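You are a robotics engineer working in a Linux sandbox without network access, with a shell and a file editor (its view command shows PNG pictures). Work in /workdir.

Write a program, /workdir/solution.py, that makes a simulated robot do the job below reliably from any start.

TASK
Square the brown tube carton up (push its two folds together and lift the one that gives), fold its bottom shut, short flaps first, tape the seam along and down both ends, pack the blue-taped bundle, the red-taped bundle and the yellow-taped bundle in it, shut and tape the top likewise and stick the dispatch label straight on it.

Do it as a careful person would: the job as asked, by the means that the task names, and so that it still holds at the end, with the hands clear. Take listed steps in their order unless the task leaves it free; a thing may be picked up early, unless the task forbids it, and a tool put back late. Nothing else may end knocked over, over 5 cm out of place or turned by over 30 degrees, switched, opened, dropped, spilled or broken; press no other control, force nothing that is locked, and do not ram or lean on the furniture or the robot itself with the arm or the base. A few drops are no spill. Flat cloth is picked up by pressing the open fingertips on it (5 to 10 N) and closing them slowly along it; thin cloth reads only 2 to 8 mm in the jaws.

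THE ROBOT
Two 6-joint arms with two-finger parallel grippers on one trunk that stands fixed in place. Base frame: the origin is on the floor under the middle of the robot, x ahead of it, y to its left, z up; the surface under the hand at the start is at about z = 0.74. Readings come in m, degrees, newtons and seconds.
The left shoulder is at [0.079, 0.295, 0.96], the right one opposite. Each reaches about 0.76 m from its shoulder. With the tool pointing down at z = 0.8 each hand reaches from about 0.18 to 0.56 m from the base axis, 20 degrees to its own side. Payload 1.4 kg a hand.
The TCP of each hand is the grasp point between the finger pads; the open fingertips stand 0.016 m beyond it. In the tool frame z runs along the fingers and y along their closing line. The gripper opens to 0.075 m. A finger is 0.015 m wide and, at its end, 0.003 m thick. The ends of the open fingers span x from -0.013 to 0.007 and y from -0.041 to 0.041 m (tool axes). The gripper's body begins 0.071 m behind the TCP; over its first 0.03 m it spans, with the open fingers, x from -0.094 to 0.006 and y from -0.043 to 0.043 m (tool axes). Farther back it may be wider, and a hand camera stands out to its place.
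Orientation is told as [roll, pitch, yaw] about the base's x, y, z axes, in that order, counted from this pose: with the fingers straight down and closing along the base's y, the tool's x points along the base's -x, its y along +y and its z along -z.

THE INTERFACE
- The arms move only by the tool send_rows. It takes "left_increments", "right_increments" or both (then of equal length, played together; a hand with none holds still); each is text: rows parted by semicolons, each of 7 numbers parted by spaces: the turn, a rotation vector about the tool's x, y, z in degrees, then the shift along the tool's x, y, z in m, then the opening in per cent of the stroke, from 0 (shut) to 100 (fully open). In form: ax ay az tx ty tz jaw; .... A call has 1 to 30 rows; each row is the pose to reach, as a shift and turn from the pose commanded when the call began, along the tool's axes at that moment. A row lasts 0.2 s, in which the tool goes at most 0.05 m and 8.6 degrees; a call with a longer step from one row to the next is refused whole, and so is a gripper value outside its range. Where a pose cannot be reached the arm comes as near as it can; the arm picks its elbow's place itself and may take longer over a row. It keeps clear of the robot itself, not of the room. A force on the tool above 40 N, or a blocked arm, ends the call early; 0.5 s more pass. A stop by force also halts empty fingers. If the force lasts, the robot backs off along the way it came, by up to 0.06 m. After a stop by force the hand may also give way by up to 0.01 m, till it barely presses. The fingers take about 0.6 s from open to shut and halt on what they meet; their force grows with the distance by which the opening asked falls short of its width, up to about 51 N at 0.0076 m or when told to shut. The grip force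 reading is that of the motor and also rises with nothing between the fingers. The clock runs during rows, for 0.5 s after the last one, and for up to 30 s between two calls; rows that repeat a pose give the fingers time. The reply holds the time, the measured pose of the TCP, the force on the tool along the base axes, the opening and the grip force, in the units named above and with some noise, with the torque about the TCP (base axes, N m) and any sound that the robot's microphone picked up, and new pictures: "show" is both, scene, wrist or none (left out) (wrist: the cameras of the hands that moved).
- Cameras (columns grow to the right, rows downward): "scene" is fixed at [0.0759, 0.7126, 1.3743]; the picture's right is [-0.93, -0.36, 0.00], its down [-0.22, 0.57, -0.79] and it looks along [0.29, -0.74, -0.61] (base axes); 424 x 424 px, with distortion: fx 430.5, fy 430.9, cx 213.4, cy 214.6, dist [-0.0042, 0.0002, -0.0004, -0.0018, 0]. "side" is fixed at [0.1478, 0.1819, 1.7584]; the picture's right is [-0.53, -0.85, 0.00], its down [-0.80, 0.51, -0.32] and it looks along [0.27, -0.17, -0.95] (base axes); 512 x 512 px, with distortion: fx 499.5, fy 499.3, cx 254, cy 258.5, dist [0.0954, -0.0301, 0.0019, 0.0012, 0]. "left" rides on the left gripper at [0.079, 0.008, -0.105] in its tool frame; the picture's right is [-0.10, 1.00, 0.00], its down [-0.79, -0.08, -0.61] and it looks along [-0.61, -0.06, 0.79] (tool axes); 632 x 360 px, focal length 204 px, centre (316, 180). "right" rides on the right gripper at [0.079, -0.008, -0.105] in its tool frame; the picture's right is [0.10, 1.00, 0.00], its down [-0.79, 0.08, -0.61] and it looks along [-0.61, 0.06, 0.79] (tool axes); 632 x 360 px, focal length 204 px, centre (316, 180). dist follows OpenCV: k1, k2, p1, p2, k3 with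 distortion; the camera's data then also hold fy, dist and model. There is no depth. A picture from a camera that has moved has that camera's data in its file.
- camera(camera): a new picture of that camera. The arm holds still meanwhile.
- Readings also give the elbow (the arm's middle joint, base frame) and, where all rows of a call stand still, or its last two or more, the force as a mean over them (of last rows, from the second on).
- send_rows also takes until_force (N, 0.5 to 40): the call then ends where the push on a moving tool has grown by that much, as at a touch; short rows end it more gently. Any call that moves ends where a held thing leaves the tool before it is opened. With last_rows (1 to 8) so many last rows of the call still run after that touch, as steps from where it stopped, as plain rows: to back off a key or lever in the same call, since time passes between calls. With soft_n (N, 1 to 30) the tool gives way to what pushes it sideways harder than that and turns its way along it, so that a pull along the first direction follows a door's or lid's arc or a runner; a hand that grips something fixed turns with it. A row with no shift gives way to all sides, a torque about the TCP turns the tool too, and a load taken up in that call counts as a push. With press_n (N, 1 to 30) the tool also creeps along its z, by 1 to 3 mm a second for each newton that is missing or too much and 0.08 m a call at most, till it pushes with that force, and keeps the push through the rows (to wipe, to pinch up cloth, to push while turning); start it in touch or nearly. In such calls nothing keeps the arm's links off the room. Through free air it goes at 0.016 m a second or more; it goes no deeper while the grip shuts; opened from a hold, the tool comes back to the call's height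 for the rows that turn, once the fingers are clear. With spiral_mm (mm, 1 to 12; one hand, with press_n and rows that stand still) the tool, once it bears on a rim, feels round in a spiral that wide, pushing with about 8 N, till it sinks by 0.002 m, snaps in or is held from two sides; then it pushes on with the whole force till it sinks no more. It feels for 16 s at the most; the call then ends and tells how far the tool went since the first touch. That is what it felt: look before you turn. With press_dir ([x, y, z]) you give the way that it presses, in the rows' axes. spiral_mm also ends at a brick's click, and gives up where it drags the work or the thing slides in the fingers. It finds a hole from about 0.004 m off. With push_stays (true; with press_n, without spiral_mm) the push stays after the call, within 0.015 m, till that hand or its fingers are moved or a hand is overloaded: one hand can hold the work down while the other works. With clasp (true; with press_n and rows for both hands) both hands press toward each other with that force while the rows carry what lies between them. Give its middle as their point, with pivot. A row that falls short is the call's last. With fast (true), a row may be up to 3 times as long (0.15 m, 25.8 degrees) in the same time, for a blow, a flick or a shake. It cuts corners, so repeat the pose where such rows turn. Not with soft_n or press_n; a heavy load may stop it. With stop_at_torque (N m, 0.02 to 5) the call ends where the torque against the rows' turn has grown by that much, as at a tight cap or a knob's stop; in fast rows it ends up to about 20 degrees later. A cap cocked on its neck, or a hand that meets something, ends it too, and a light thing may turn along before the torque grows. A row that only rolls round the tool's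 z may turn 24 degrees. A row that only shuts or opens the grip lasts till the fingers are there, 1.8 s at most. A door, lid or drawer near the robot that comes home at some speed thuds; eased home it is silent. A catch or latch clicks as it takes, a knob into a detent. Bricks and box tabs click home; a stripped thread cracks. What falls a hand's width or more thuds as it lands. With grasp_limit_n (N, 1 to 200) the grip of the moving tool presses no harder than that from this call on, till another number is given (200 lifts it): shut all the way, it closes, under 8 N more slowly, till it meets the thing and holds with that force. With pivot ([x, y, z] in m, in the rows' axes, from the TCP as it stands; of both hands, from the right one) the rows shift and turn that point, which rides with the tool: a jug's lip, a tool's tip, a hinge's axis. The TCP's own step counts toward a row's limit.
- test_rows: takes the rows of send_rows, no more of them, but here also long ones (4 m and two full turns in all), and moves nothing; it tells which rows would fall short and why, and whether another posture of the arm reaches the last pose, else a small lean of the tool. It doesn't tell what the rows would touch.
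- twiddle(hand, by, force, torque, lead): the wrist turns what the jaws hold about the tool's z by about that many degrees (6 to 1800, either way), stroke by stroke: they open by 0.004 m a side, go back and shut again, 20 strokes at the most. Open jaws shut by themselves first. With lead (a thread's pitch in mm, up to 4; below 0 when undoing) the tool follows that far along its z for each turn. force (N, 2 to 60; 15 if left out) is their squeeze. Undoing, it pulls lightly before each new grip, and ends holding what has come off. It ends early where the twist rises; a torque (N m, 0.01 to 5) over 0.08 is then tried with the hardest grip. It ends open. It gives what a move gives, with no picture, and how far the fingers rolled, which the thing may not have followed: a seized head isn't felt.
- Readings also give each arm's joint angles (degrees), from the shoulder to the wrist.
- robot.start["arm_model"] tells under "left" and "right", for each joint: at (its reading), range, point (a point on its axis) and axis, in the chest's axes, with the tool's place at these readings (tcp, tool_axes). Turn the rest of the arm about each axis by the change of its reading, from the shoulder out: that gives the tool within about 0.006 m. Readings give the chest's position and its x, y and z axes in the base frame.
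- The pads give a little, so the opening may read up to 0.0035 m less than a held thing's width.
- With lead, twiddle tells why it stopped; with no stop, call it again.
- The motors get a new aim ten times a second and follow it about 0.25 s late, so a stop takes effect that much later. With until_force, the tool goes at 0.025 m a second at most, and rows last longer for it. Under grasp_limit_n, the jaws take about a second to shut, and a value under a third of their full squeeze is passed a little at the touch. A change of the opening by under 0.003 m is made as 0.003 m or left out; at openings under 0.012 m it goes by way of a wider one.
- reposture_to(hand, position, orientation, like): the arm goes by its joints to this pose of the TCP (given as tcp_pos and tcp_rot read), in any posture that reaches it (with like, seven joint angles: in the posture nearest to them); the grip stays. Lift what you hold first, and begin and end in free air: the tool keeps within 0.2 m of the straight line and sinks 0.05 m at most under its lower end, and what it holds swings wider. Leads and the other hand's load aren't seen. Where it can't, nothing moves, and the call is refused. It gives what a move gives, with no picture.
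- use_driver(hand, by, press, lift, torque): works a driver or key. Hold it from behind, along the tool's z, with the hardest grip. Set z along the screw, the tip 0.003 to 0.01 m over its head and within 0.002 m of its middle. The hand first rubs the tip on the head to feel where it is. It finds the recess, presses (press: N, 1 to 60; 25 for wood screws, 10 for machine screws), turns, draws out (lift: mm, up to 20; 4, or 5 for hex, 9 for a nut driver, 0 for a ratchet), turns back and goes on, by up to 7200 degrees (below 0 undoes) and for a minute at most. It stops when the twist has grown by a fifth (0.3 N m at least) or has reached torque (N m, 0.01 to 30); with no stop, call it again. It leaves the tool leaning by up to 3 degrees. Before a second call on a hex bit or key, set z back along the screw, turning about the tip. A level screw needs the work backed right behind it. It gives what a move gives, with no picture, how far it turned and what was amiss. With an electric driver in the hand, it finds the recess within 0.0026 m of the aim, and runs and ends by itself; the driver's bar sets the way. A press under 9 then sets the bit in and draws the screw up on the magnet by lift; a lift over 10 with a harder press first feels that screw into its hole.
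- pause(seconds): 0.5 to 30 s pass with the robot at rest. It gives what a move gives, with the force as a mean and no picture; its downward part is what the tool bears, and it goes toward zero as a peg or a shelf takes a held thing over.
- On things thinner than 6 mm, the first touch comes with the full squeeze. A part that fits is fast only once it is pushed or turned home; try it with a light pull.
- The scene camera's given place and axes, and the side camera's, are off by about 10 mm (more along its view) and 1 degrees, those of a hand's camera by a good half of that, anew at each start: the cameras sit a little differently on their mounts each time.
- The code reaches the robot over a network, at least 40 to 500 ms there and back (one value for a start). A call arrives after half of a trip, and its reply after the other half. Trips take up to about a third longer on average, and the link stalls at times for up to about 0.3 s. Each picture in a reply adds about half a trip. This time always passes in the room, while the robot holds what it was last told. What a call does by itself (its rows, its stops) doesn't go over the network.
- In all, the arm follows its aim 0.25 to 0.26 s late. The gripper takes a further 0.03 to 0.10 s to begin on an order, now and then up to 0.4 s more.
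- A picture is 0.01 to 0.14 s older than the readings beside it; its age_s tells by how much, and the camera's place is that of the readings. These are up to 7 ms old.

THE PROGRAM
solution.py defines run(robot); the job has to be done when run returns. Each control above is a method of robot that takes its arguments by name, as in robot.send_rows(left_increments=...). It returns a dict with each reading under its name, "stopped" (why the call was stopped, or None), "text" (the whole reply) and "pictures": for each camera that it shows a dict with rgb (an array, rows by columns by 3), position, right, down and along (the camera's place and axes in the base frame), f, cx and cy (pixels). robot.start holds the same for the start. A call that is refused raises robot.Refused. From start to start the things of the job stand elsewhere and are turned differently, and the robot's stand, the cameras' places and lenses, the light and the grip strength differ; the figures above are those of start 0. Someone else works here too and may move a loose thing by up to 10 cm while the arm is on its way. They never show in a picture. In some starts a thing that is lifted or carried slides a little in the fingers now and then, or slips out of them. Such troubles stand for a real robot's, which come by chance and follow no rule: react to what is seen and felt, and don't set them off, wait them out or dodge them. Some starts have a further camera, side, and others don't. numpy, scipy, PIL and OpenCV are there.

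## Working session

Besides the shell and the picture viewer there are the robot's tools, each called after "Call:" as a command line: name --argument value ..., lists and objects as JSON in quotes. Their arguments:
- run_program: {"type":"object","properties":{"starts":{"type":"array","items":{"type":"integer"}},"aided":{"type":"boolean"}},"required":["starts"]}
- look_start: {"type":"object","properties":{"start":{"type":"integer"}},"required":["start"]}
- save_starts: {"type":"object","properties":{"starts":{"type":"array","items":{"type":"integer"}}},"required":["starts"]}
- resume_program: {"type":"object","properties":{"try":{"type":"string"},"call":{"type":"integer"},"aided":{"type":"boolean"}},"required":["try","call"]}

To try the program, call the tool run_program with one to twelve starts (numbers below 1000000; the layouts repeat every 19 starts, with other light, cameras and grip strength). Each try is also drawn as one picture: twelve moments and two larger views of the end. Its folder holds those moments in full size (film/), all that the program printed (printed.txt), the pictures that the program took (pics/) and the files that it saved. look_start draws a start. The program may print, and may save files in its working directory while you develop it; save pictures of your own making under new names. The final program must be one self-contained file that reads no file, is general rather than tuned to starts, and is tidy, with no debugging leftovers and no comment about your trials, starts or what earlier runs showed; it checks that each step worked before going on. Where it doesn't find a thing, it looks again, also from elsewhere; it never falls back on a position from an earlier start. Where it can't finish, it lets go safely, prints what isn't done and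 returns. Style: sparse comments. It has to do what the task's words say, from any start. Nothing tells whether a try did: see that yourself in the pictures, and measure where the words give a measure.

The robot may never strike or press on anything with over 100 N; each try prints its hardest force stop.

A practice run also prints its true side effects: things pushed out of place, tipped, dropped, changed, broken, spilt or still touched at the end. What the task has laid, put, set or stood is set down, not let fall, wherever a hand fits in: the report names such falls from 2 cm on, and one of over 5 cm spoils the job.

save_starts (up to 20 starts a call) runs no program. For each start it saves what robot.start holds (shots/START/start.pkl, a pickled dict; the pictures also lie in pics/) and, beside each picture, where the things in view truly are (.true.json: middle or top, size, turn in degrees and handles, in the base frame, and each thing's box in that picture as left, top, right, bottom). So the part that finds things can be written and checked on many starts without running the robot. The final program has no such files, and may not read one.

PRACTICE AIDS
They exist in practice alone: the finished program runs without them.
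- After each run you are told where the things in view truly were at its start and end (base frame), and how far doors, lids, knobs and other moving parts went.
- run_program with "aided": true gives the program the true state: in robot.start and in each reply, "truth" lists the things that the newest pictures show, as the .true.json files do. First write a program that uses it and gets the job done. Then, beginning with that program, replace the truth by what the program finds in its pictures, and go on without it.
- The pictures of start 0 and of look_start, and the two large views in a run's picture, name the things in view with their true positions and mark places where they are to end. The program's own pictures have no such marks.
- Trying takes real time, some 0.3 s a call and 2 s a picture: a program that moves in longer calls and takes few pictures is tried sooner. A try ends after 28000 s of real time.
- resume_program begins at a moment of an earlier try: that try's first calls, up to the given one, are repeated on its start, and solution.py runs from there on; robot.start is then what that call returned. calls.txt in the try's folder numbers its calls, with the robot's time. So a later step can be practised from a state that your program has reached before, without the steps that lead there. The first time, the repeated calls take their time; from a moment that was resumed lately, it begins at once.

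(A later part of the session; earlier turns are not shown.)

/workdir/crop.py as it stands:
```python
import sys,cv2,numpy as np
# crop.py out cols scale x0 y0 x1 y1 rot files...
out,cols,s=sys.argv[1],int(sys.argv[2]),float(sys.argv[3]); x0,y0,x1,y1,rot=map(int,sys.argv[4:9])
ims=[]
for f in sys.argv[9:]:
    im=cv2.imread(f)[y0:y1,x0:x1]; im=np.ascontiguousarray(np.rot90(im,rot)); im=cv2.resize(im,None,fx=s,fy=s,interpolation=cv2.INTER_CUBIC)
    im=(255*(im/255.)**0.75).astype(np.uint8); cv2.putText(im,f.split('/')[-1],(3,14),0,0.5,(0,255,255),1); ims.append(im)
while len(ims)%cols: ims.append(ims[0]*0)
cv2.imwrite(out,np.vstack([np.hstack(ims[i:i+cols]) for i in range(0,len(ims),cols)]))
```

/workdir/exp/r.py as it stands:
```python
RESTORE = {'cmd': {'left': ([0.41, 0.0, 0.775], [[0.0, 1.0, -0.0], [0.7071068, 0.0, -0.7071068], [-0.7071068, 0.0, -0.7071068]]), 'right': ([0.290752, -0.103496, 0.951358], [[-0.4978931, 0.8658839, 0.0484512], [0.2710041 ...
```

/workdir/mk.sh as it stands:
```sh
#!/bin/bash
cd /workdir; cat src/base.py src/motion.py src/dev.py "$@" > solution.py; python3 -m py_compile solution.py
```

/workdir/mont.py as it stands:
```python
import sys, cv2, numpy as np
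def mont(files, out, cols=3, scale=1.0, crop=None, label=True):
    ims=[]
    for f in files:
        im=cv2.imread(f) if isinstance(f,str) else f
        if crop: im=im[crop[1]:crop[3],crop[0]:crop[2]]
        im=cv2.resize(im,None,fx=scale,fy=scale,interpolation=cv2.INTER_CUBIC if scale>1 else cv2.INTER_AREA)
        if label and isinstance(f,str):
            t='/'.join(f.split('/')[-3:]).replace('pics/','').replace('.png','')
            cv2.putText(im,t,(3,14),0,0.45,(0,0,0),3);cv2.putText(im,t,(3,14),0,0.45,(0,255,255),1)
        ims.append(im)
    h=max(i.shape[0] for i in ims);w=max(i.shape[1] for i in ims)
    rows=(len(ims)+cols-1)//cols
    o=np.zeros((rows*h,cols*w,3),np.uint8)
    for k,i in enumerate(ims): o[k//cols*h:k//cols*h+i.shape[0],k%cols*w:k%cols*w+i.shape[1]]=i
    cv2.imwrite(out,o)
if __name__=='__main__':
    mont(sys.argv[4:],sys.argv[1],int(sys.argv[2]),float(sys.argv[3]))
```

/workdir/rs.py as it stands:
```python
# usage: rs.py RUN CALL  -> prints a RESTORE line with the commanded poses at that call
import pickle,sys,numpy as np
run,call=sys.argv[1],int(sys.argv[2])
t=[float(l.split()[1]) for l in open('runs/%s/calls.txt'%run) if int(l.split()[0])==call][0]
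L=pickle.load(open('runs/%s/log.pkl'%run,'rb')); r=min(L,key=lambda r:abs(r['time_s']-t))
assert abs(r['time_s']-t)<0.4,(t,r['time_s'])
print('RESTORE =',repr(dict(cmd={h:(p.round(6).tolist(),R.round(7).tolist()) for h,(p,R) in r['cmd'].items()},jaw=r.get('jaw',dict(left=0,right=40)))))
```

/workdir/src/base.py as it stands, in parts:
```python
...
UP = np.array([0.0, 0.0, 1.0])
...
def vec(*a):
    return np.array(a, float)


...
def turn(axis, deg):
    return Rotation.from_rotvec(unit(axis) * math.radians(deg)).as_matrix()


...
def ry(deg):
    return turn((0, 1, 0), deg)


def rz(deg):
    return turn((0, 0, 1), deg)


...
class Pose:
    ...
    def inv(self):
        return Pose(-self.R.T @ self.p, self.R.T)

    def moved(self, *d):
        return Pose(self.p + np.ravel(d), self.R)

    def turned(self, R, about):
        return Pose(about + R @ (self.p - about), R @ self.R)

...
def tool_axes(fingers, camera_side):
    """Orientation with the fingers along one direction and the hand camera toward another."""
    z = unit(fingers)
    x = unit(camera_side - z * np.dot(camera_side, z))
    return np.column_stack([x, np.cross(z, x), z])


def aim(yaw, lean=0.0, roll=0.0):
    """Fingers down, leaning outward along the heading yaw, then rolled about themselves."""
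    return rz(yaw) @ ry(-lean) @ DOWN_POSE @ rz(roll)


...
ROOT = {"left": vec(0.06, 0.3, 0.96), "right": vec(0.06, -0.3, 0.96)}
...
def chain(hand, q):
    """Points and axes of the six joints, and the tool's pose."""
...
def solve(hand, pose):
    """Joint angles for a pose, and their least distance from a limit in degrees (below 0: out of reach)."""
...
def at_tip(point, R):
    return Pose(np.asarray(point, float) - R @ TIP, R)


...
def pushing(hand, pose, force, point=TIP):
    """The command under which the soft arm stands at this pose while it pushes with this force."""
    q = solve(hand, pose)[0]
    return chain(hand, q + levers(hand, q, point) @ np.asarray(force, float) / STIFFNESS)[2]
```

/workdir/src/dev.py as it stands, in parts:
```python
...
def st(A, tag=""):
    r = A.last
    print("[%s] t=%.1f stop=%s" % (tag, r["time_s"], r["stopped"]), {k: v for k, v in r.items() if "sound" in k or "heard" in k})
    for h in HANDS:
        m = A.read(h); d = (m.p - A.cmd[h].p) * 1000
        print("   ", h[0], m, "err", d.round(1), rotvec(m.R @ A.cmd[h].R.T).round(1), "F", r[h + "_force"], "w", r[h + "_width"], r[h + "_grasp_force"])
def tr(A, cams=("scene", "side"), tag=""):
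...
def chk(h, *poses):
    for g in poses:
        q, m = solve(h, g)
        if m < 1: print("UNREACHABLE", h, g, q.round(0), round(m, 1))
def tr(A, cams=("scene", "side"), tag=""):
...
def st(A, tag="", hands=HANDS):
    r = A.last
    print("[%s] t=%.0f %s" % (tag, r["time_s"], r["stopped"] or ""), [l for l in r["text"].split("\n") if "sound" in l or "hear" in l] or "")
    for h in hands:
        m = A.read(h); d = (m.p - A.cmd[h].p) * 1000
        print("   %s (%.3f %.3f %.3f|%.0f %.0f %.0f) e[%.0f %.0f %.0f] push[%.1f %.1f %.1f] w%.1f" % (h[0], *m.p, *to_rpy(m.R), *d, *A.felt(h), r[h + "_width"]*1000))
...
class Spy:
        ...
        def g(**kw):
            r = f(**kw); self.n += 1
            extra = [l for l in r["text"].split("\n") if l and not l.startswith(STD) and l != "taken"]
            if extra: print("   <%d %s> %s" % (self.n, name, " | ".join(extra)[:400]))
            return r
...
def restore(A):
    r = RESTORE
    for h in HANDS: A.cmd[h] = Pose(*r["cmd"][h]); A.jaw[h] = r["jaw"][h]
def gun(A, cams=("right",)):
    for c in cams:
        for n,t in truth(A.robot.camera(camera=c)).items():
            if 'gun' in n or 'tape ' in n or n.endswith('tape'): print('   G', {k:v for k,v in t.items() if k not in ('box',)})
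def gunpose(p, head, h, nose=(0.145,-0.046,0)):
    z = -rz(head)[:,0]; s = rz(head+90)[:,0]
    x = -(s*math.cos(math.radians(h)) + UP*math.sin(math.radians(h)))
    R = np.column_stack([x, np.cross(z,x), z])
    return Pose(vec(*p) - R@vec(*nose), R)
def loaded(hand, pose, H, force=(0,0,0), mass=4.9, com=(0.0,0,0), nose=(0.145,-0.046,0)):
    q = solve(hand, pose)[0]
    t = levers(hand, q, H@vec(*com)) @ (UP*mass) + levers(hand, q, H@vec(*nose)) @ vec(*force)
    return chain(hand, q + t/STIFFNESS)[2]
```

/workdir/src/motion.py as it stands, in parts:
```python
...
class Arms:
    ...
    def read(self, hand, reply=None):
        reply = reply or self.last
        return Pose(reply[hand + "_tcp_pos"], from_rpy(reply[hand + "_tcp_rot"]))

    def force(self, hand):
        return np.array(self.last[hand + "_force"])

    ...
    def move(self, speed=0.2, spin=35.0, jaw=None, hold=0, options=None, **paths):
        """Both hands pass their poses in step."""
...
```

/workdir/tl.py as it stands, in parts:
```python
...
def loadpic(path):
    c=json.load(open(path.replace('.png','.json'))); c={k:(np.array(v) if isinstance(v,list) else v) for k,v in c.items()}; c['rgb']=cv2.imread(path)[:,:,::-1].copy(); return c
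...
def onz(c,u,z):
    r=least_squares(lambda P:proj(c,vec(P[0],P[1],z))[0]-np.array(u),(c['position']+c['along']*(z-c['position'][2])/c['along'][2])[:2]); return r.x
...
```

Call:
resume_program --try "032_start4" --call 27 --aided true

```text
start 4: the program ran to its end; ended at 60 s after 20 calls; force stops 0; side effects: tube carton left top is still touched; tc gun is still touched; picture: runs/033_start4/film.png
truly, at the start (base frame, m): brown tube carton middle [0.343, -0.011, 0.742], turned -71.0 degrees; blue-taped bundle middle [0.445, 0.186, 0.758], turned -94.0 degrees; brown tube carton inside top [0.301, -0.025, 0.823], turned -71.0 degrees; red-taped bundle middle [0.477, 0.265, 0.758], turned -89.0 degrees; yellow-taped bundle middle [0.498, 0.382, 0.758], turned 109.0 degrees; dispatch label middle [0.705, -0.185, 0.815], turned -101.0 degrees; brown tube carton front bottom flap middle [0.256, -0.04, 0.742], turned to 0.0 degrees (shut 90.0, open 0.0); brown tube carton left bottom flap middle [0.247, -0.001, 0.748], turned to 0.0 degrees (shut 90.0, open 0.0); brown tube carton left wall middle [0.33, 0.027, 0.748], turned to 2.0 degrees (shut 90.0, open 0.0); brown tube carton back bottom flap middle [0.308, -0.192, 0.751], turned to 0.0 degrees (shut 90.0, open 0.0); brown tube carton back wall middle [0.394, -0.162, 0.751], turned to 178.0 degrees (shut 90.0, open 0.0); brown tube carton left top flap middle [0.413, 0.055, 0.748], turned to 0.0 degrees (shut 90.0, open 0.0); brown tube carton front top flap middle [0.429, 0.019, 0.742], turned to 0.0 degrees (shut 90.0, open 0.0); brown tube carton back top flap middle [0.481, -0.133, 0.751], turned to 0.0 degrees (shut 90.0, open 0.0); blue tape gun middle [0.443, -0.398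, 0.769], turned 5.0 degrees
truly, at the end (base frame, m): brown tube carton middle [0.343, -0.014, 0.742], turned -71.0 degrees; blue-taped bundle middle [0.445, 0.186, 0.758], turned -94.0 degrees; brown tube carton inside top [0.3, -0.028, 0.824], turned -71.0 degrees; red-taped bundle middle [0.477, 0.265, 0.758], turned -89.0 degrees; yellow-taped bundle middle [0.498, 0.382, 0.758], turned 109.0 degrees; dispatch label middle [0.705, -0.185, 0.815], turned -101.0 degrees; brown tube carton left wall middle [0.33, 0.024, 0.748], turned to 2.0 degrees (shut 90.0, open 0.0); brown tube carton front top flap middle [0.429, 0.016, 0.742], turned to 0.0 degrees (shut 90.0, open 0.0); brown tube carton left top flap middle [0.412, 0.052, 0.748], turned to 0.3 degrees (shut 90.0, open 0.0); blue tape gun middle [0.463, -0.098, 0.842], turned 175.0 degrees; brown tube carton left bottom flap middle [0.247, -0.004, 0.748], turned to 0.0 degrees (shut 90.0, open 0.0); brown tube carton front bottom flap middle [0.256, -0.043, 0.742], turned to 0.0 degrees (shut 90.0, open 0.0); brown tube carton back top flap middle [0.481, -0.136, 0.751], turned to 0.4 degrees (shut 90.0, open 0.0); brown tube carton back wall middle [0.394, -0.165, 0.751], turned to 178.0 degrees (shut 90.0, open 0.0); brown tube carton back bottom flap middle [0.308, -0.195, 0.751], turned to 0.4 degrees (shut 90.0, open 0.0); label feeder middle [0.731, -0.19, 0.777], turned -101.0 degrees
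truly, parts that move: brown tube carton front bottom flap turns from 90 (shut) to 0 (open) degrees: 0 at the start, 0 to 0 on the way, 0 at the end; brown tube carton left bottom flap turns from 90 (shut) to 0 (open) degrees: 0 at the start, 0 to 0 on the way, 0 at the end; brown tube carton left wall turns from 90 (shut) to 0 (open) degrees: 2 at the start, 2 to 2 on the way, 2 at the end; brown tube carton back bottom flap turns from 90 (shut) to 0 (open) degrees: 0 at the start, 0 to 0.4 on the way, 0.4 at the end; brown tube carton back wall turns from 90 (shut) to 0 (open) degrees: 178 at the start, 178 to 178 on the way, 178 at the end; brown tube carton left top flap turns from 90 (shut) to 0 (open) degrees: 0 at the start, 0 to 0.4 on the way, 0.3 at the end; brown tube carton front top flap turns from 90 (shut) to 0 (open) degrees: 0 at the start, 0 to 0 on the way, 0 at the end; brown tube carton back top flap turns from 90 (shut) to 0 (open) degrees: 0 at the start, 0 to 0.5 on the way, 0.4 at the end
press12 roller [ 0.3778 -0.1014  0.7623] F [-1.3  1.6  7.5] None
roll12 roller [ 0.3614 -0.1036  0.7625] F [2.6 0.  5.5] None
h90 roller [ 0.3336 -0.1027  0.7626] F [ 2.3 -0.4  1.9] None
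h115 roller [ 0.3315 -0.1013  0.7597] F [ 6.6 -2.7 -0.3] None
h130 roller [ 0.3112 -0.101   0.7582] F [ 6.7 -1.  -0.1] None
UNREACHABLE right (0.5032 -0.0940 0.8970 | -72.9 39.0 -153.9) [  4.  69.  56.  94.  73. 100.] -5.9
   <17 send_rows> right hand out of reach, approached as far as the arm can: row 3 (row 3: joint 4 at its end (1 is at the shoulder); short by 0.008 m and 3.0 degrees)
UNREACHABLE right (0.5032 -0.0940 0.8810 | -72.9 39.0 -153.9) [  4.  71.  56.  92.  73. 100.] -4.1
h138 roller [ 0.3345 -0.09    0.7621] F [ 3.  -0.7  0.1] None
```

```bash
cd /workdir; python3 crop.py v/a.png 3 3.2 235 150 395 300 2 runs/033_start4/pics/*_left.png
```

```text
(no output)
```

View /workdir/v/a.png

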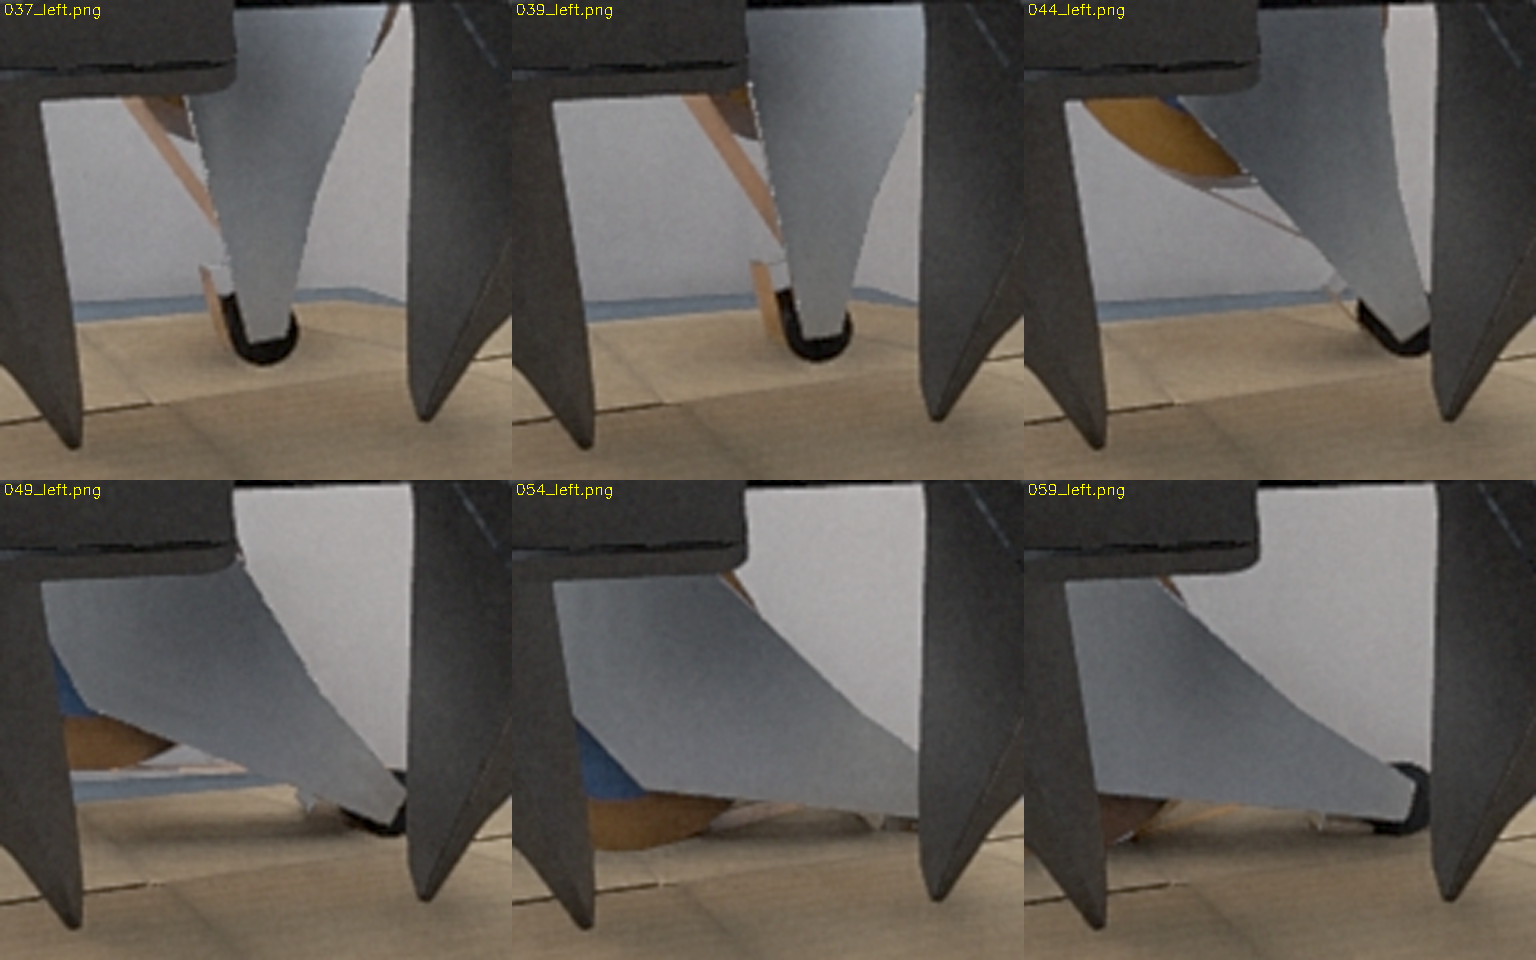

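```bash
cd /workdir; ls runs/033_start4/film; python3 -c "
import cv2,glob
for f in sorted(glob.glob('runs/033_start4/film/*')): print(f,cv2.imread(f).shape if f.endswith('png') else '')"
```

```text
00_14s.png
01_20s.png
02_20s.png
03_27s.png
04_33s.png
05_39s.png
06_39s.png
07_45s.png
08_51s.png
09_56s.png
10_56s.png
11_60s.png
runs/033_start4/film/00_14s.png (400, 640, 3)
runs/033_start4/film/01_20s.png (400, 640, 3)
runs/033_start4/film/02_20s.png (400, 640, 3)
runs/033_start4/film/03_27s.png (400, 640, 3)
runs/033_start4/film/04_33s.png (400, 640, 3)
runs/033_start4/film/05_39s.png (400, 640, 3)
runs/033_start4/film/06_39s.png (400, 640, 3)
runs/033_start4/film/07_45s.png (400, 640, 3)
runs/033_start4/film/08_51s.png (400, 640, 3)
runs/033_start4/film/09_56s.png (400, 640, 3)
runs/033_start4/film/10_56s.png (400, 640, 3)
runs/033_start4/film/11_60s.png (400, 640, 3)
```

View /workdir/runs/033_start4/film.png

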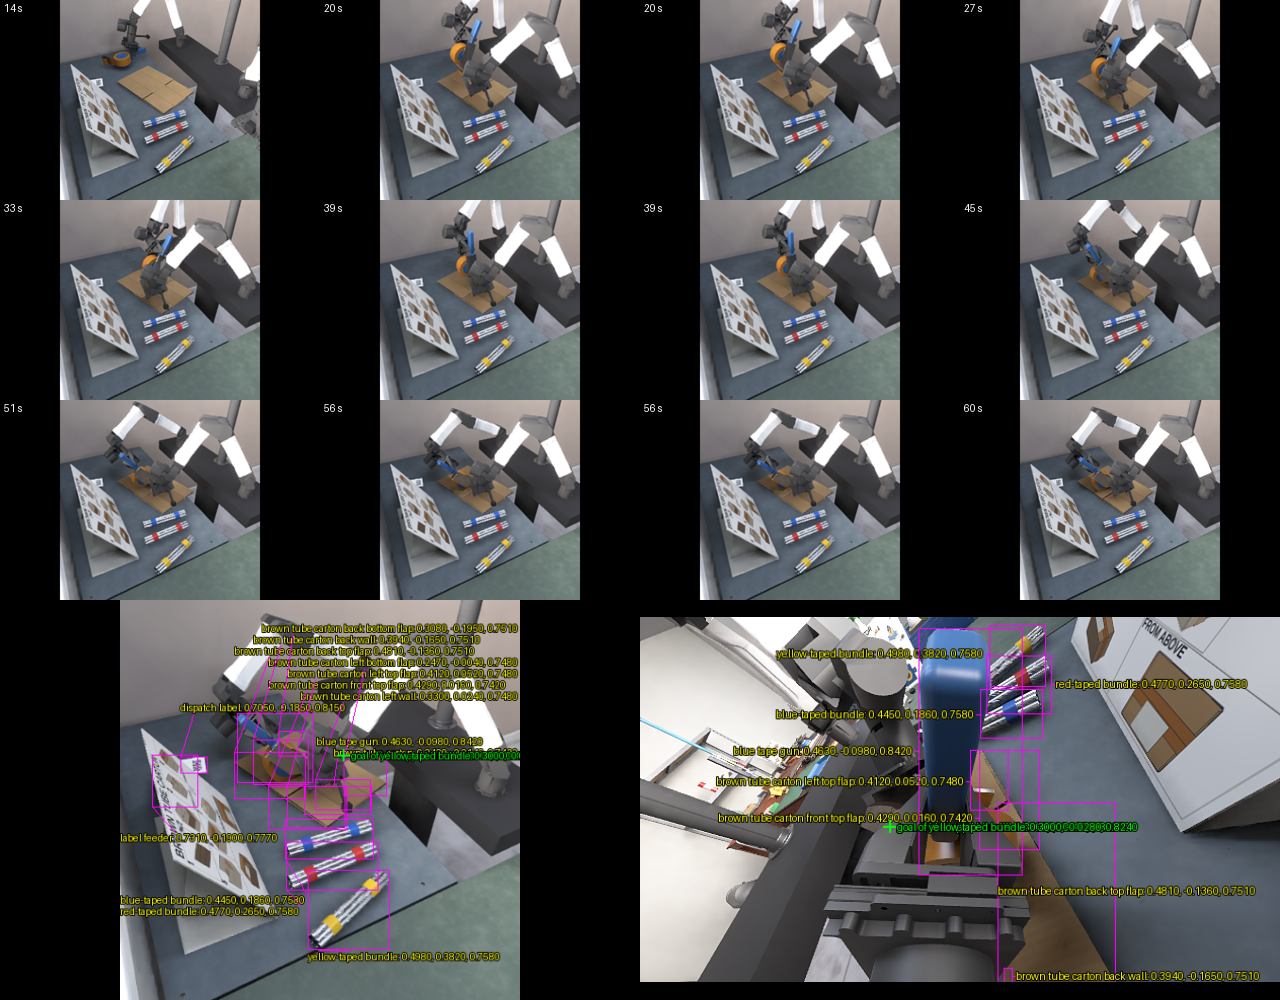

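```bash
cd /workdir; python3 rs.py 032_start4 27 > exp/r.py; cat > exp/g3.py <<'E'

def run(robot):
    robot = Spy(robot); A = Arms(robot); restore(A)
    G=Pose((0.443,-0.398,0.769),rz(5)); g = G @ Pose((-0.062,-0.017,-0.006), aim(0,20)); H=g.inv()@G
    N = H@vec(0.145,-0.046,0)
    d = rz(18)[:,0]; W = vec(0.332,0.025,0)
    def at(s, z, h, f=(0,0,0), roll=0):
        p = W+d*s+UP*z
        P = gunpose(p, 108, h).turned(turn(d,roll),p) @ H.inv(); chk('right',P)
        return loaded('right', P, H, f)
    def rep(tag):
        m = A.read('right'); print(tag, 'roller', m@N, 'F', A.force('right'), A.last['stopped']); robot.camera(camera='left')
    L = Pose(W+rz(108)[:,0]*0.11+UP*0.80, rz(18)@tool_axes((0,-1,-1.5),(0,1,-1))); chk('left',L)
    A.move(left=[A.cmd['left'].moved(0,0.05,0.08), L], speed=0.1)
    A.move(right=[A.cmd['right'].moved(0,0,0.05), at(0.02,0.79,60)], speed=0.1); gun(A)
    for roll,h in ((-2,60),(2,60),(-6,60),(0,100)):
        A.move(right=at(0.02,0.775,h,roll=roll), speed=0.06)
        A.move(right=at(0.02,0.762,h,(0,0,-8),roll), speed=0.04); robot.pause(seconds=2)
        A.move(right=at(-0.03,0.762,h,(0,0,-8),roll), speed=0.03); rep('roll%d'%roll)
        A.move(right=at(-0.03,0.785,h,roll=roll), speed=0.06); rep('up')
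E
./mk.sh exp/r.py exp/g3.py
```

```text
(no output)
```

Call:
resume_program --try "032_start4" --call 27 --aided true

```text
start 4: the program ran to its end; ended at 89 s after 31 calls; force stops 0; side effects: tc gun is still touched; picture: runs/034_start4/film.png
truly, at the start (base frame, m): brown tube carton middle [0.343, -0.011, 0.742], turned -71.0 degrees; blue-taped bundle middle [0.445, 0.186, 0.758], turned -94.0 degrees; brown tube carton inside top [0.301, -0.025, 0.823], turned -71.0 degrees; red-taped bundle middle [0.477, 0.265, 0.758], turned -89.0 degrees; yellow-taped bundle middle [0.498, 0.382, 0.758], turned 109.0 degrees; dispatch label middle [0.705, -0.185, 0.815], turned -101.0 degrees; brown tube carton front bottom flap middle [0.256, -0.04, 0.742], turned to 0.0 degrees (shut 90.0, open 0.0); brown tube carton left bottom flap middle [0.247, -0.001, 0.748], turned to 0.0 degrees (shut 90.0, open 0.0); brown tube carton left wall middle [0.33, 0.027, 0.748], turned to 2.0 degrees (shut 90.0, open 0.0); brown tube carton back bottom flap middle [0.308, -0.192, 0.751], turned to 0.0 degrees (shut 90.0, open 0.0); brown tube carton back wall middle [0.394, -0.162, 0.751], turned to 178.0 degrees (shut 90.0, open 0.0); brown tube carton left top flap middle [0.413, 0.055, 0.748], turned to 0.0 degrees (shut 90.0, open 0.0); brown tube carton front top flap middle [0.429, 0.019, 0.742], turned to 0.0 degrees (shut 90.0, open 0.0); brown tube carton back top flap middle [0.481, -0.133, 0.751], turned to 0.0 degrees (shut 90.0, open 0.0); blue tape gun middle [0.443, -0.398, 0.769], turned 5.0 degrees
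truly, at the end (base frame, m): brown tube carton middle [0.345, -0.013, 0.742], turned -72.0 degrees; blue-taped bundle middle [0.445, 0.186, 0.758], turned -94.0 degrees; brown tube carton inside top [0.302, -0.027, 0.823], turned -72.0 degrees; red-taped bundle middle [0.477, 0.265, 0.758], turned -89.0 degrees; yellow-taped bundle middle [0.498, 0.382, 0.758], turned 109.0 degrees; dispatch label middle [0.705, -0.185, 0.815], turned -101.0 degrees; blue tape gun middle [0.372, 0.035, 0.916], turned -162.0 degrees; brown tube carton left wall middle [0.332, 0.025, 0.748], turned to 2.0 degrees (shut 90.0, open 0.0); brown tube carton left top flap middle [0.415, 0.052, 0.748], turned to 0.3 degrees (shut 90.0, open 0.0); brown tube carton left bottom flap middle [0.249, -0.002, 0.748], turned to 0.0 degrees (shut 90.0, open 0.0); brown tube carton front top flap middle [0.432, 0.015, 0.742], turned to 0.0 degrees (shut 90.0, open 0.0); brown tube carton front bottom flap middle [0.258, -0.041, 0.742], turned to 0.0 degrees (shut 90.0, open 0.0); brown tube carton back wall middle [0.394, -0.165, 0.751], turned to 178.0 degrees (shut 90.0, open 0.0); brown tube carton back top flap middle [0.481, -0.137, 0.751], turned to 0.4 degrees (shut 90.0, open 0.0); brown tube carton back bottom flap middle [0.307, -0.193, 0.751], turned to 0.0 degrees (shut 90.0, open 0.0); leaflet middle [0.731, 0.113, 0.873], turned -92.0 degrees
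truly, parts that move: brown tube carton front bottom flap turns from 90 (shut) to 0 (open) degrees: 0 at the start, 0 to 0 on the way, 0 at the end; brown tube carton left bottom flap turns from 90 (shut) to 0 (open) degrees: 0 at the start, 0 to 0 on the way, 0 at the end; brown tube carton left wall turns from 90 (shut) to 0 (open) degrees: 2 at the start, 2 to 2 on the way, 2 at the end; brown tube carton back bottom flap turns from 90 (shut) to 0 (open) degrees: 0 at the start, 0 to 0 on the way, 0 at the end; brown tube carton back wall turns from 90 (shut) to 0 (open) degrees: 178 at the start, 178 to 178 on the way, 178 at the end; brown tube carton left top flap turns from 90 (shut) to 0 (open) degrees: 0 at the start, 0 to 0.3 on the way, 0.3 at the end; brown tube carton front top flap turns from 90 (shut) to 0 (open) degrees: 0 at the start, 0 to 0 on the way, 0 at the end; brown tube carton back top flap turns from 90 (shut) to 0 (open) degrees: 0 at the start, 0 to 0.4 on the way, 0.4 at the end
   G {'name': 'blue tape gun', 'centre': [0.319, 0.018, 0.934], 'size': [0.307, 0.125, 0.058], 'yaw': 18.0, 'tilt': 90, 'foot_top_z': [0.769, 1.099], 'handles': [[0.262, -0.001, 1.008]]}
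roll-2 roller [0.3114 0.0208 0.7657] F [1.9 0.6 3.2] None
up roller [0.3022 0.0152 0.785 ] F [ 1.1  1.9 -5.6] None
roll2 roller [0.3139 0.0181 0.7665] F [2.8 3.7 0.6] None
up roller [0.3017 0.0145 0.785 ] F [ 1.9  0.3 -5.2] None
roll-6 roller [0.309  0.0218 0.7662] F [0.1 0.8 2.4] None
up roller [0.303  0.0169 0.7843] F [-0.3  1.3 -7.8] None
roll0 roller [0.3146 0.0172 0.7607] F [4.3 0.6 3.6] None
up roller [0.3052 0.0184 0.7864] F [ 2.6  0.  -5.4] None
```

```bash
cd /workdir; python3 crop.py v/a.png 4 2.2 225 120 405 300 2 runs/034_start4/pics/*_left.png
```

```text
(no output)
```

View /workdir/v/a.png

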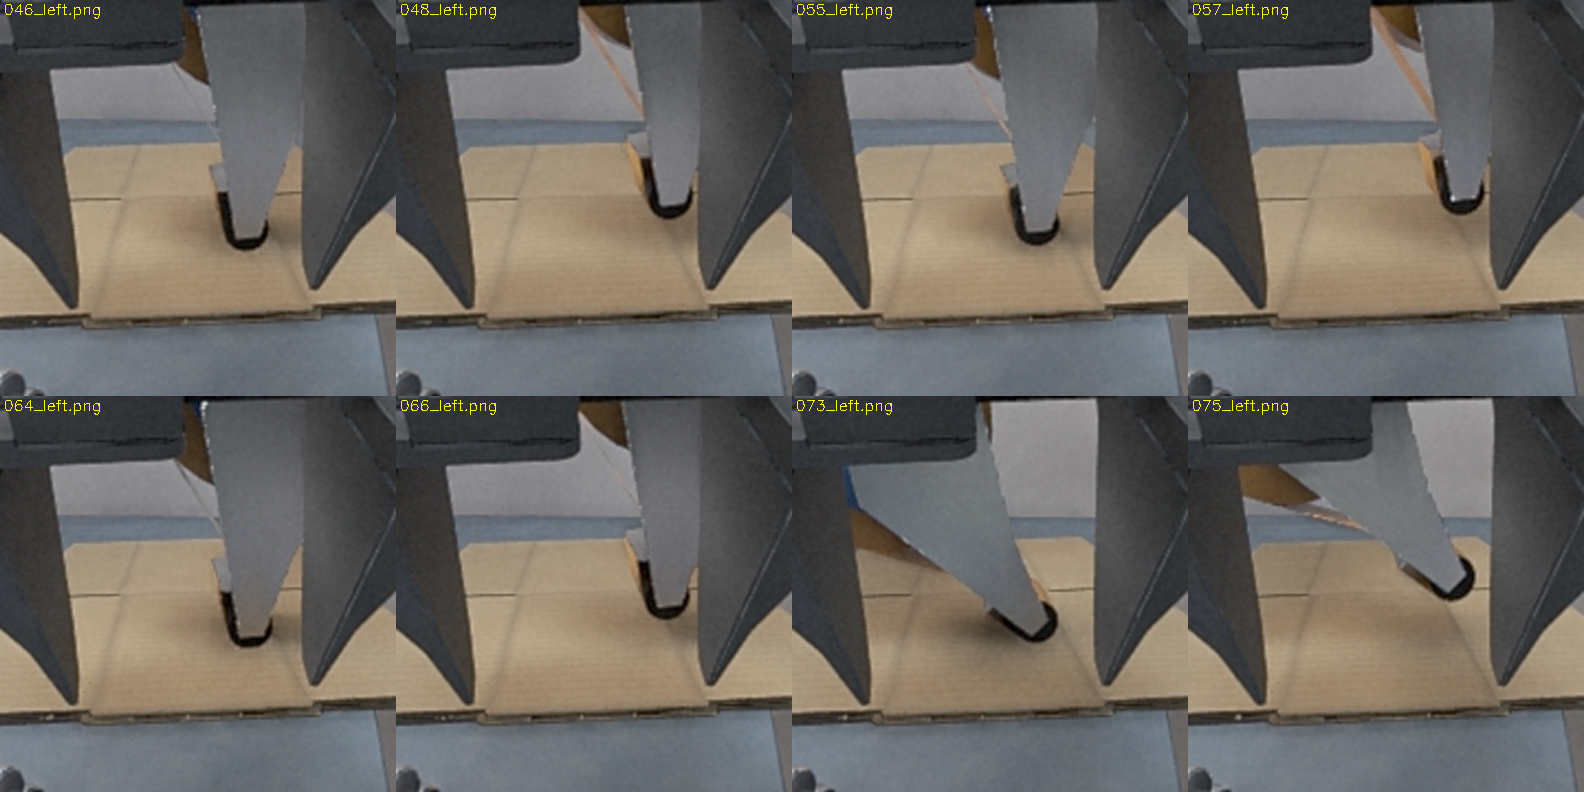

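```bash
cd /workdir; cat > exp/g3.py <<'E'

def run(robot):
    robot = Spy(robot); A = Arms(robot); restore(A)
    G=Pose((0.443,-0.398,0.769),rz(5)); g = G @ Pose((-0.062,-0.017,-0.006), aim(0,20)); H=g.inv()@G
    N = H@vec(0.145,-0.046,0)
    def at(x, z, h, f=(0,0,0), head=102):
        P = gunpose((x,-0.10,z), head, h) @ H.inv(); chk('right',P)
        return loaded('right', P, H, f)
    def rep(tag):
        m = A.read('right'); print(tag, 'roller', m@N, 'F', A.force('right'), A.last['stopped']); robot.camera(camera='left')
    L = Pose((0.45,0.02,0.80), tool_axes((0,-1,-1.5),(0,1,-1)))
    A.move(right=at(0.38,0.764,60,(0,0,-6)), left=L, speed=0.06)
    A.move(right=at(0.46,0.764,60,(0,0,-6)), speed=0.04); rep('back60')
    A.move(right=at(0.47,0.78,25), speed=0.1); A.move(right=at(0.48,0.764,25,(0,0,-6)), speed=0.04)
    A.move(right=at(0.44,0.764,25,(0,0,-6)), speed=0.04); rep('h25')
    A.move(right=at(0.46,0.78,70), speed=0.1); A.move(right=at(0.46,0.764,70,(0,0,-22)), speed=0.04)
    A.move(right=at(0.40,0.764,70,(0,0,-22)), speed=0.1); rep('hard')
    A.move(right=at(0.56,0.79,50), left=L.moved(0.05,0,0), speed=0.1); A.move(right=at(0.58,0.755,50,(0,0,-6)), speed=0.04)
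    A.move(right=at(0.54,0.755,50,(0,0,-6)), speed=0.04); rep('table')
E
./mk.sh exp/r.py exp/g3.py
```

```text
(no output)
```

Call:
resume_program --try "032_start4" --call 27 --aided true

```text
start 4: the program ran to its end; ended at 60 s after 15 calls; force stops 0; side effects: tc gun is still touched; picture: runs/035_start4/film.png
truly, at the start (base frame, m): brown tube carton middle [0.343, -0.011, 0.742], turned -71.0 degrees; blue-taped bundle middle [0.445, 0.186, 0.758], turned -94.0 degrees; brown tube carton inside top [0.301, -0.025, 0.823], turned -71.0 degrees; red-taped bundle middle [0.477, 0.265, 0.758], turned -89.0 degrees; yellow-taped bundle middle [0.498, 0.382, 0.758], turned 109.0 degrees; dispatch label middle [0.705, -0.185, 0.815], turned -101.0 degrees; brown tube carton front bottom flap middle [0.256, -0.04, 0.742], turned to 0.0 degrees (shut 90.0, open 0.0); brown tube carton left bottom flap middle [0.247, -0.001, 0.748], turned to 0.0 degrees (shut 90.0, open 0.0); brown tube carton left wall middle [0.33, 0.027, 0.748], turned to 2.0 degrees (shut 90.0, open 0.0); brown tube carton back bottom flap middle [0.308, -0.192, 0.751], turned to 0.0 degrees (shut 90.0, open 0.0); brown tube carton back wall middle [0.394, -0.162, 0.751], turned to 178.0 degrees (shut 90.0, open 0.0); brown tube carton left top flap middle [0.413, 0.055, 0.748], turned to 0.0 degrees (shut 90.0, open 0.0); brown tube carton front top flap middle [0.429, 0.019, 0.742], turned to 0.0 degrees (shut 90.0, open 0.0); brown tube carton back top flap middle [0.481, -0.133, 0.751], turned to 0.0 degrees (shut 90.0, open 0.0); blue tape gun middle [0.443, -0.398, 0.769], turned 5.0 degrees
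truly, at the end (base frame, m): brown tube carton middle [0.345, -0.013, 0.742], turned -72.0 degrees; blue-taped bundle middle [0.445, 0.186, 0.758], turned -94.0 degrees; brown tube carton inside top [0.302, -0.027, 0.823], turned -72.0 degrees; red-taped bundle middle [0.477, 0.265, 0.758], turned -89.0 degrees; yellow-taped bundle middle [0.498, 0.382, 0.758], turned 109.0 degrees; dispatch label middle [0.705, -0.185, 0.815], turned -101.0 degrees; brown tube carton front top flap middle [0.432, 0.015, 0.742], turned to 0.1 degrees (shut 90.0, open 0.0); blue tape gun middle [0.488, -0.114, 0.893], turned 12.0 degrees; brown tube carton left top flap middle [0.415, 0.052, 0.748], turned to 0.2 degrees (shut 90.0, open 0.0); brown tube carton back top flap middle [0.481, -0.137, 0.751], turned to 0.4 degrees (shut 90.0, open 0.0); brown tube carton left wall middle [0.332, 0.025, 0.748], turned to 2.0 degrees (shut 90.0, open 0.0); brown tube carton back wall middle [0.394, -0.165, 0.751], turned to 178.0 degrees (shut 90.0, open 0.0); brown tube carton back bottom flap middle [0.307, -0.193, 0.751], turned to 0.0 degrees (shut 90.0, open 0.0); leaflet middle [0.731, 0.113, 0.873], turned -92.0 degrees; brown tube carton left bottom flap middle [0.249, -0.002, 0.748], turned to 0.0 degrees (shut 90.0, open 0.0); brown tube carton front bottom flap middle [0.258, -0.041, 0.742], turned to 0.0 degrees (shut 90.0, open 0.0)
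truly, parts that move: brown tube carton front bottom flap turns from 90 (shut) to 0 (open) degrees: 0 at the start, 0 to 0 on the way, 0 at the end; brown tube carton left bottom flap turns from 90 (shut) to 0 (open) degrees: 0 at the start, 0 to 0 on the way, 0 at the end; brown tube carton left wall turns from 90 (shut) to 0 (open) degrees: 2 at the start, 2 to 2 on the way, 2 at the end; brown tube carton back bottom flap turns from 90 (shut) to 0 (open) degrees: 0 at the start, 0 to 0 on the way, 0 at the end; brown tube carton back wall turns from 90 (shut) to 0 (open) degrees: 178 at the start, 178 to 178 on the way, 178 at the end; brown tube carton left top flap turns from 90 (shut) to 0 (open) degrees: 0 at the start, 0 to 0.3 on the way, 0.2 at the end; brown tube carton front top flap turns from 90 (shut) to 0 (open) degrees: 0 at the start, 0 to 0.1 on the way, 0.1 at the end; brown tube carton back top flap turns from 90 (shut) to 0 (open) degrees: 0 at the start, 0 to 0.5 on the way, 0.4 at the end
back60 roller [ 0.4539 -0.0978  0.7647] F [-5.9  3.   3.3] None
h25 roller [ 0.4445 -0.0996  0.7663] F [ 1.8 -0.2  1.2] None
hard roller [ 0.4199 -0.1079  0.7596] F [ 2.9 -0.6 14.7] None
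table roller [ 0.5417 -0.1008  0.7528] F [ 4.  -1.2  0.8] None
```

```bash
cd /workdir; python3 crop.py v/a.png 2 2.2 165 120 465 300 2 runs/035_start4/pics/*_left.png
```

```text
(no output)
```

View /workdir/v/a.png

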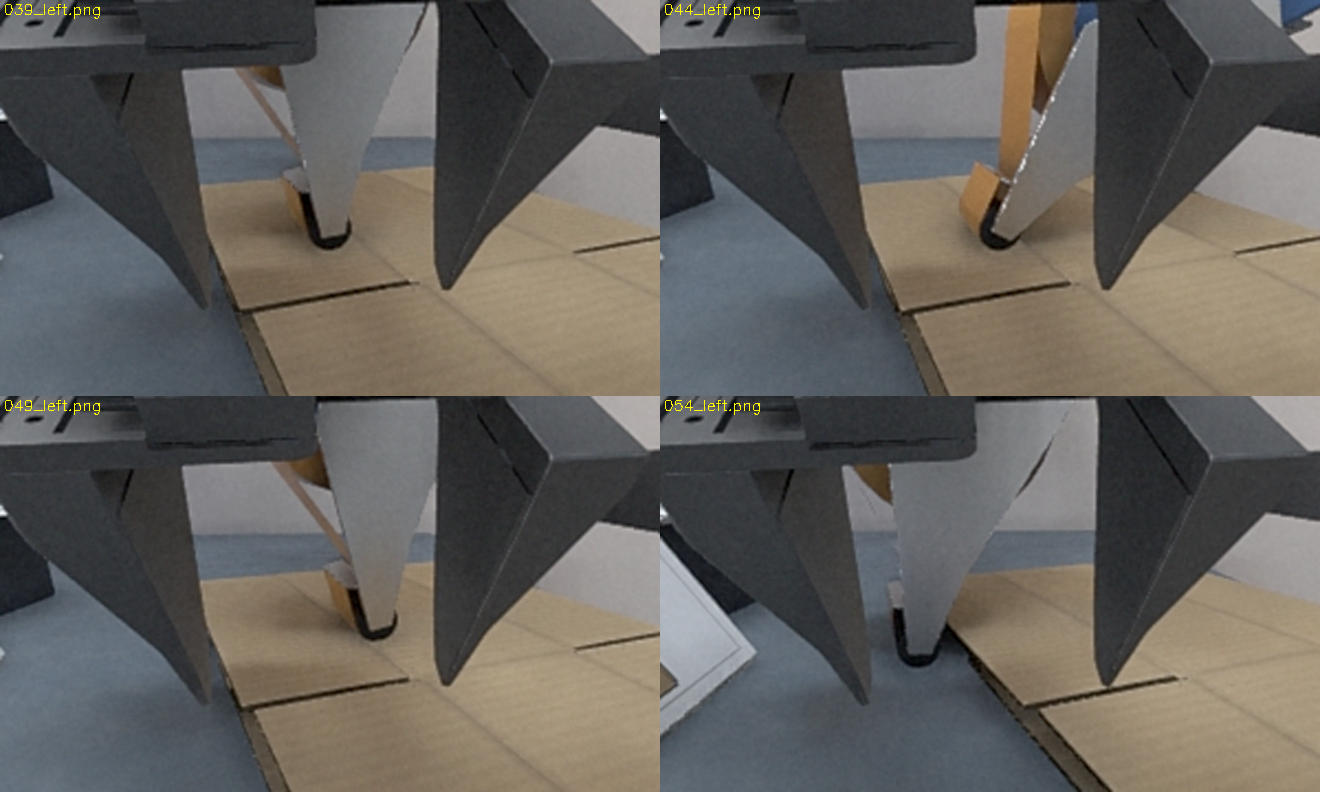

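```bash
cd /workdir
cat > t.py <<'E'
from tl import *
exec(open('src/dev.py').read().split('def gunpose')[1].join(['def gunpose','']))
c=loadpic('start0/pics/000_side.png'); print('mast',onz(c,(410,472),0.835))
def path(c,head,top):
    s=rz(head+90)[:,0]; c=vec(*c,top)
    for a,z,h in ((-.135,-.05,80),(-.135,0,75),(-.12,.011,60),(0,.011,55),(.06,.011,55),(.12,.011,55),(.135,0,50),(.135,-.025,42),(.135,-.05,38),(.135,-.05,58)):
        yield gunpose(c+s*a+UP*z,head,h)
for name,hand,flip in (('normal','right',0),('reverse','right',180),('reverse','left',180)):
  res=[]
  for lean in ((0,15,30,45) if not flip else (-15,0,15,30)):
    H=Pose((-0.062,-0.017,-0.006), ry(-lean)@aim(flip)).inv()
    for head in range(0,130,10):
      for x in (0.33,0.37,0.41):
        for y in np.arange(-0.2,0.25,0.05):
          m=[]
          for top in (0.925,0.845):
            Q=[solve(hand,g@H.inv()) for g in path((x,y),head,top)]
            W=[chain(hand,q)[0][4] for q,_ in Q]
            m.append(min(min(k for q,k in Q), min((np.hypot(*(w-ROOT[hand])[:2])-0.10)*500 for w in W)))
          res.append((round(min(m),1),lean,head,x,round(y,2),np.round(m)))
  res.sort(key=lambda r:-r[0]); print(name,hand)
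  seen=set()
  for r in res:
    if r[2] not in seen and r[0]>-8: print('  ',r); seen.add(r[2])
E
time python3 t.py
```

```text
mast [-0.0468 -0.0028]
normal right
   (np.float64(-7.7), 15, 110, 0.37, np.float64(0.05), array([-4., -8.]))
reverse right
   (np.float64(43.1), 15, 70, 0.33, np.float64(0.15), array([43., 43.]))
   (np.float64(42.8), 15, 60, 0.41, np.float64(0.05), array([44., 43.]))
   (np.float64(36.0), 15, 50, 0.41, np.float64(0.05), array([36., 36.]))
   (np.float64(34.5), 15, 80, 0.33, np.float64(0.1), array([41., 35.]))
   (np.float64(32.0), 0, 40, 0.41, np.float64(0.05), array([41., 32.]))
   (np.float64(30.0), 0, 30, 0.41, np.float64(-0.0), array([34., 30.]))
   (24.1, 0, 20, 0.41, np.float64(-0.0), array([24., 27.]))
   (np.float64(22.6), 15, 90, 0.33, np.float64(0.1), array([31., 23.]))
   (np.float64(19.0), 0, 10, 0.41, np.float64(-0.05), array([22., 19.]))
   (np.float64(13.8), 15, 0, 0.41, np.float64(-0.2), array([14., 14.]))
   (np.float64(8.5), 15, 100, 0.33, np.float64(0.1), array([16.,  8.]))
   (np.float64(-2.7), 15, 110, 0.33, np.float64(0.1), array([-1., -3.]))
   (np.float64(-6.5), 0, 120, 0.33, np.float64(0.15), array([-4., -6.]))
reverse left
   (np.float64(31.4), 30, 0, 0.41, np.float64(0.1), array([31., 31.]))
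   (np.float64(29.2), 30, 10, 0.41, np.float64(0.15), array([29., 29.]))
   (np.float64(25.7), 30, 20, 0.41, np.float64(0.2), array([27., 26.]))
   (np.float64(13.5), 30, 30, 0.41, np.float64(0.2), array([19., 13.]))
   (np.float64(-5.3), 30, 40, 0.41, np.float64(0.2), array([-5., -5.]))
real	0m12.167s
user	0m12.236s
sys	0m0.056s
```

```bash
cd /workdir; python3 rs.py 026_start5 63 > exp/r.py; cat > exp/e6.py <<'E'

def run(robot):
    robot = Spy(robot); A = Arms(robot); restore(A)
    C = Pose((0.472,-0.082,0.742), rz(-92)); u = C.R[:,0]
    RL = tool_axes((0,-1,-0.68),(-1,0,0)); Apt = C@vec(-0.123,0,0.002)
    def at(a, f, down=0, out=0):
        c, s = math.cos(math.radians(a)), math.sin(math.radians(a))
        RR = tool_axes((0.15,np.interp(a,(90,115),(0.27,-0.15)),-1),(-1,0,0))
        p = C@vec(0.12,0,0.001) + (u*c+UP*s)*0.146 + (u*s-UP*c)*(0.006+out)
        chk('right', at_tip(p,RR))
        return pushing('right', at_tip(p, RR), -f*u-UP*down)
    A.move(left=pushing('left', at_tip(Apt,RL), 1.5*u), speed=0.04); st(A,'lean'); tr(A, ('left',))
    A.move(right=[at(a,1.5,d) for a,d in ((95,0),(100,0.3),(105,0.7),(110,1),(115,1.5))], speed=0.04); st(A,'115'); tr(A, ('left',))
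    A.move(right=at(117,0.5,3), speed=0.04); st(A,'down'); tr(A, ('left',))
    l = A.read('left'); A.move(left=[l.moved(0,0.1,0.005), l.moved(0,0.22,0.12)], speed=0.1); st(A,'alone',['right']); tr(A, ('left',))
    for top in (135,150,165):
        A.move(right=[at(a,0.3,3) for a in np.arange(120,top+1,5)], speed=0.06); st(A,str(top),['right']); T = tr(A, ('left',))
        c = T['brown tube carton']; C = Pose(c['centre'], rz(c['yaw']))
        A.move(right=[at(a,0.3,1) for a in np.arange(top,109,-5)]+[at(a,0) for a in np.arange(105,59,-10)], speed=0.06); T = tr(A, ('left',), 'rest')
        c = T['brown tube carton']; C = Pose(c['centre'], rz(c['yaw']))
        A.move(right=[at(a,0.7,1) for a in np.arange(70,120,5)], speed=0.05); tr(A, ('left',), 'again')
E
./mk.sh exp/r.py exp/e6.py
```

```text
(no output)
```

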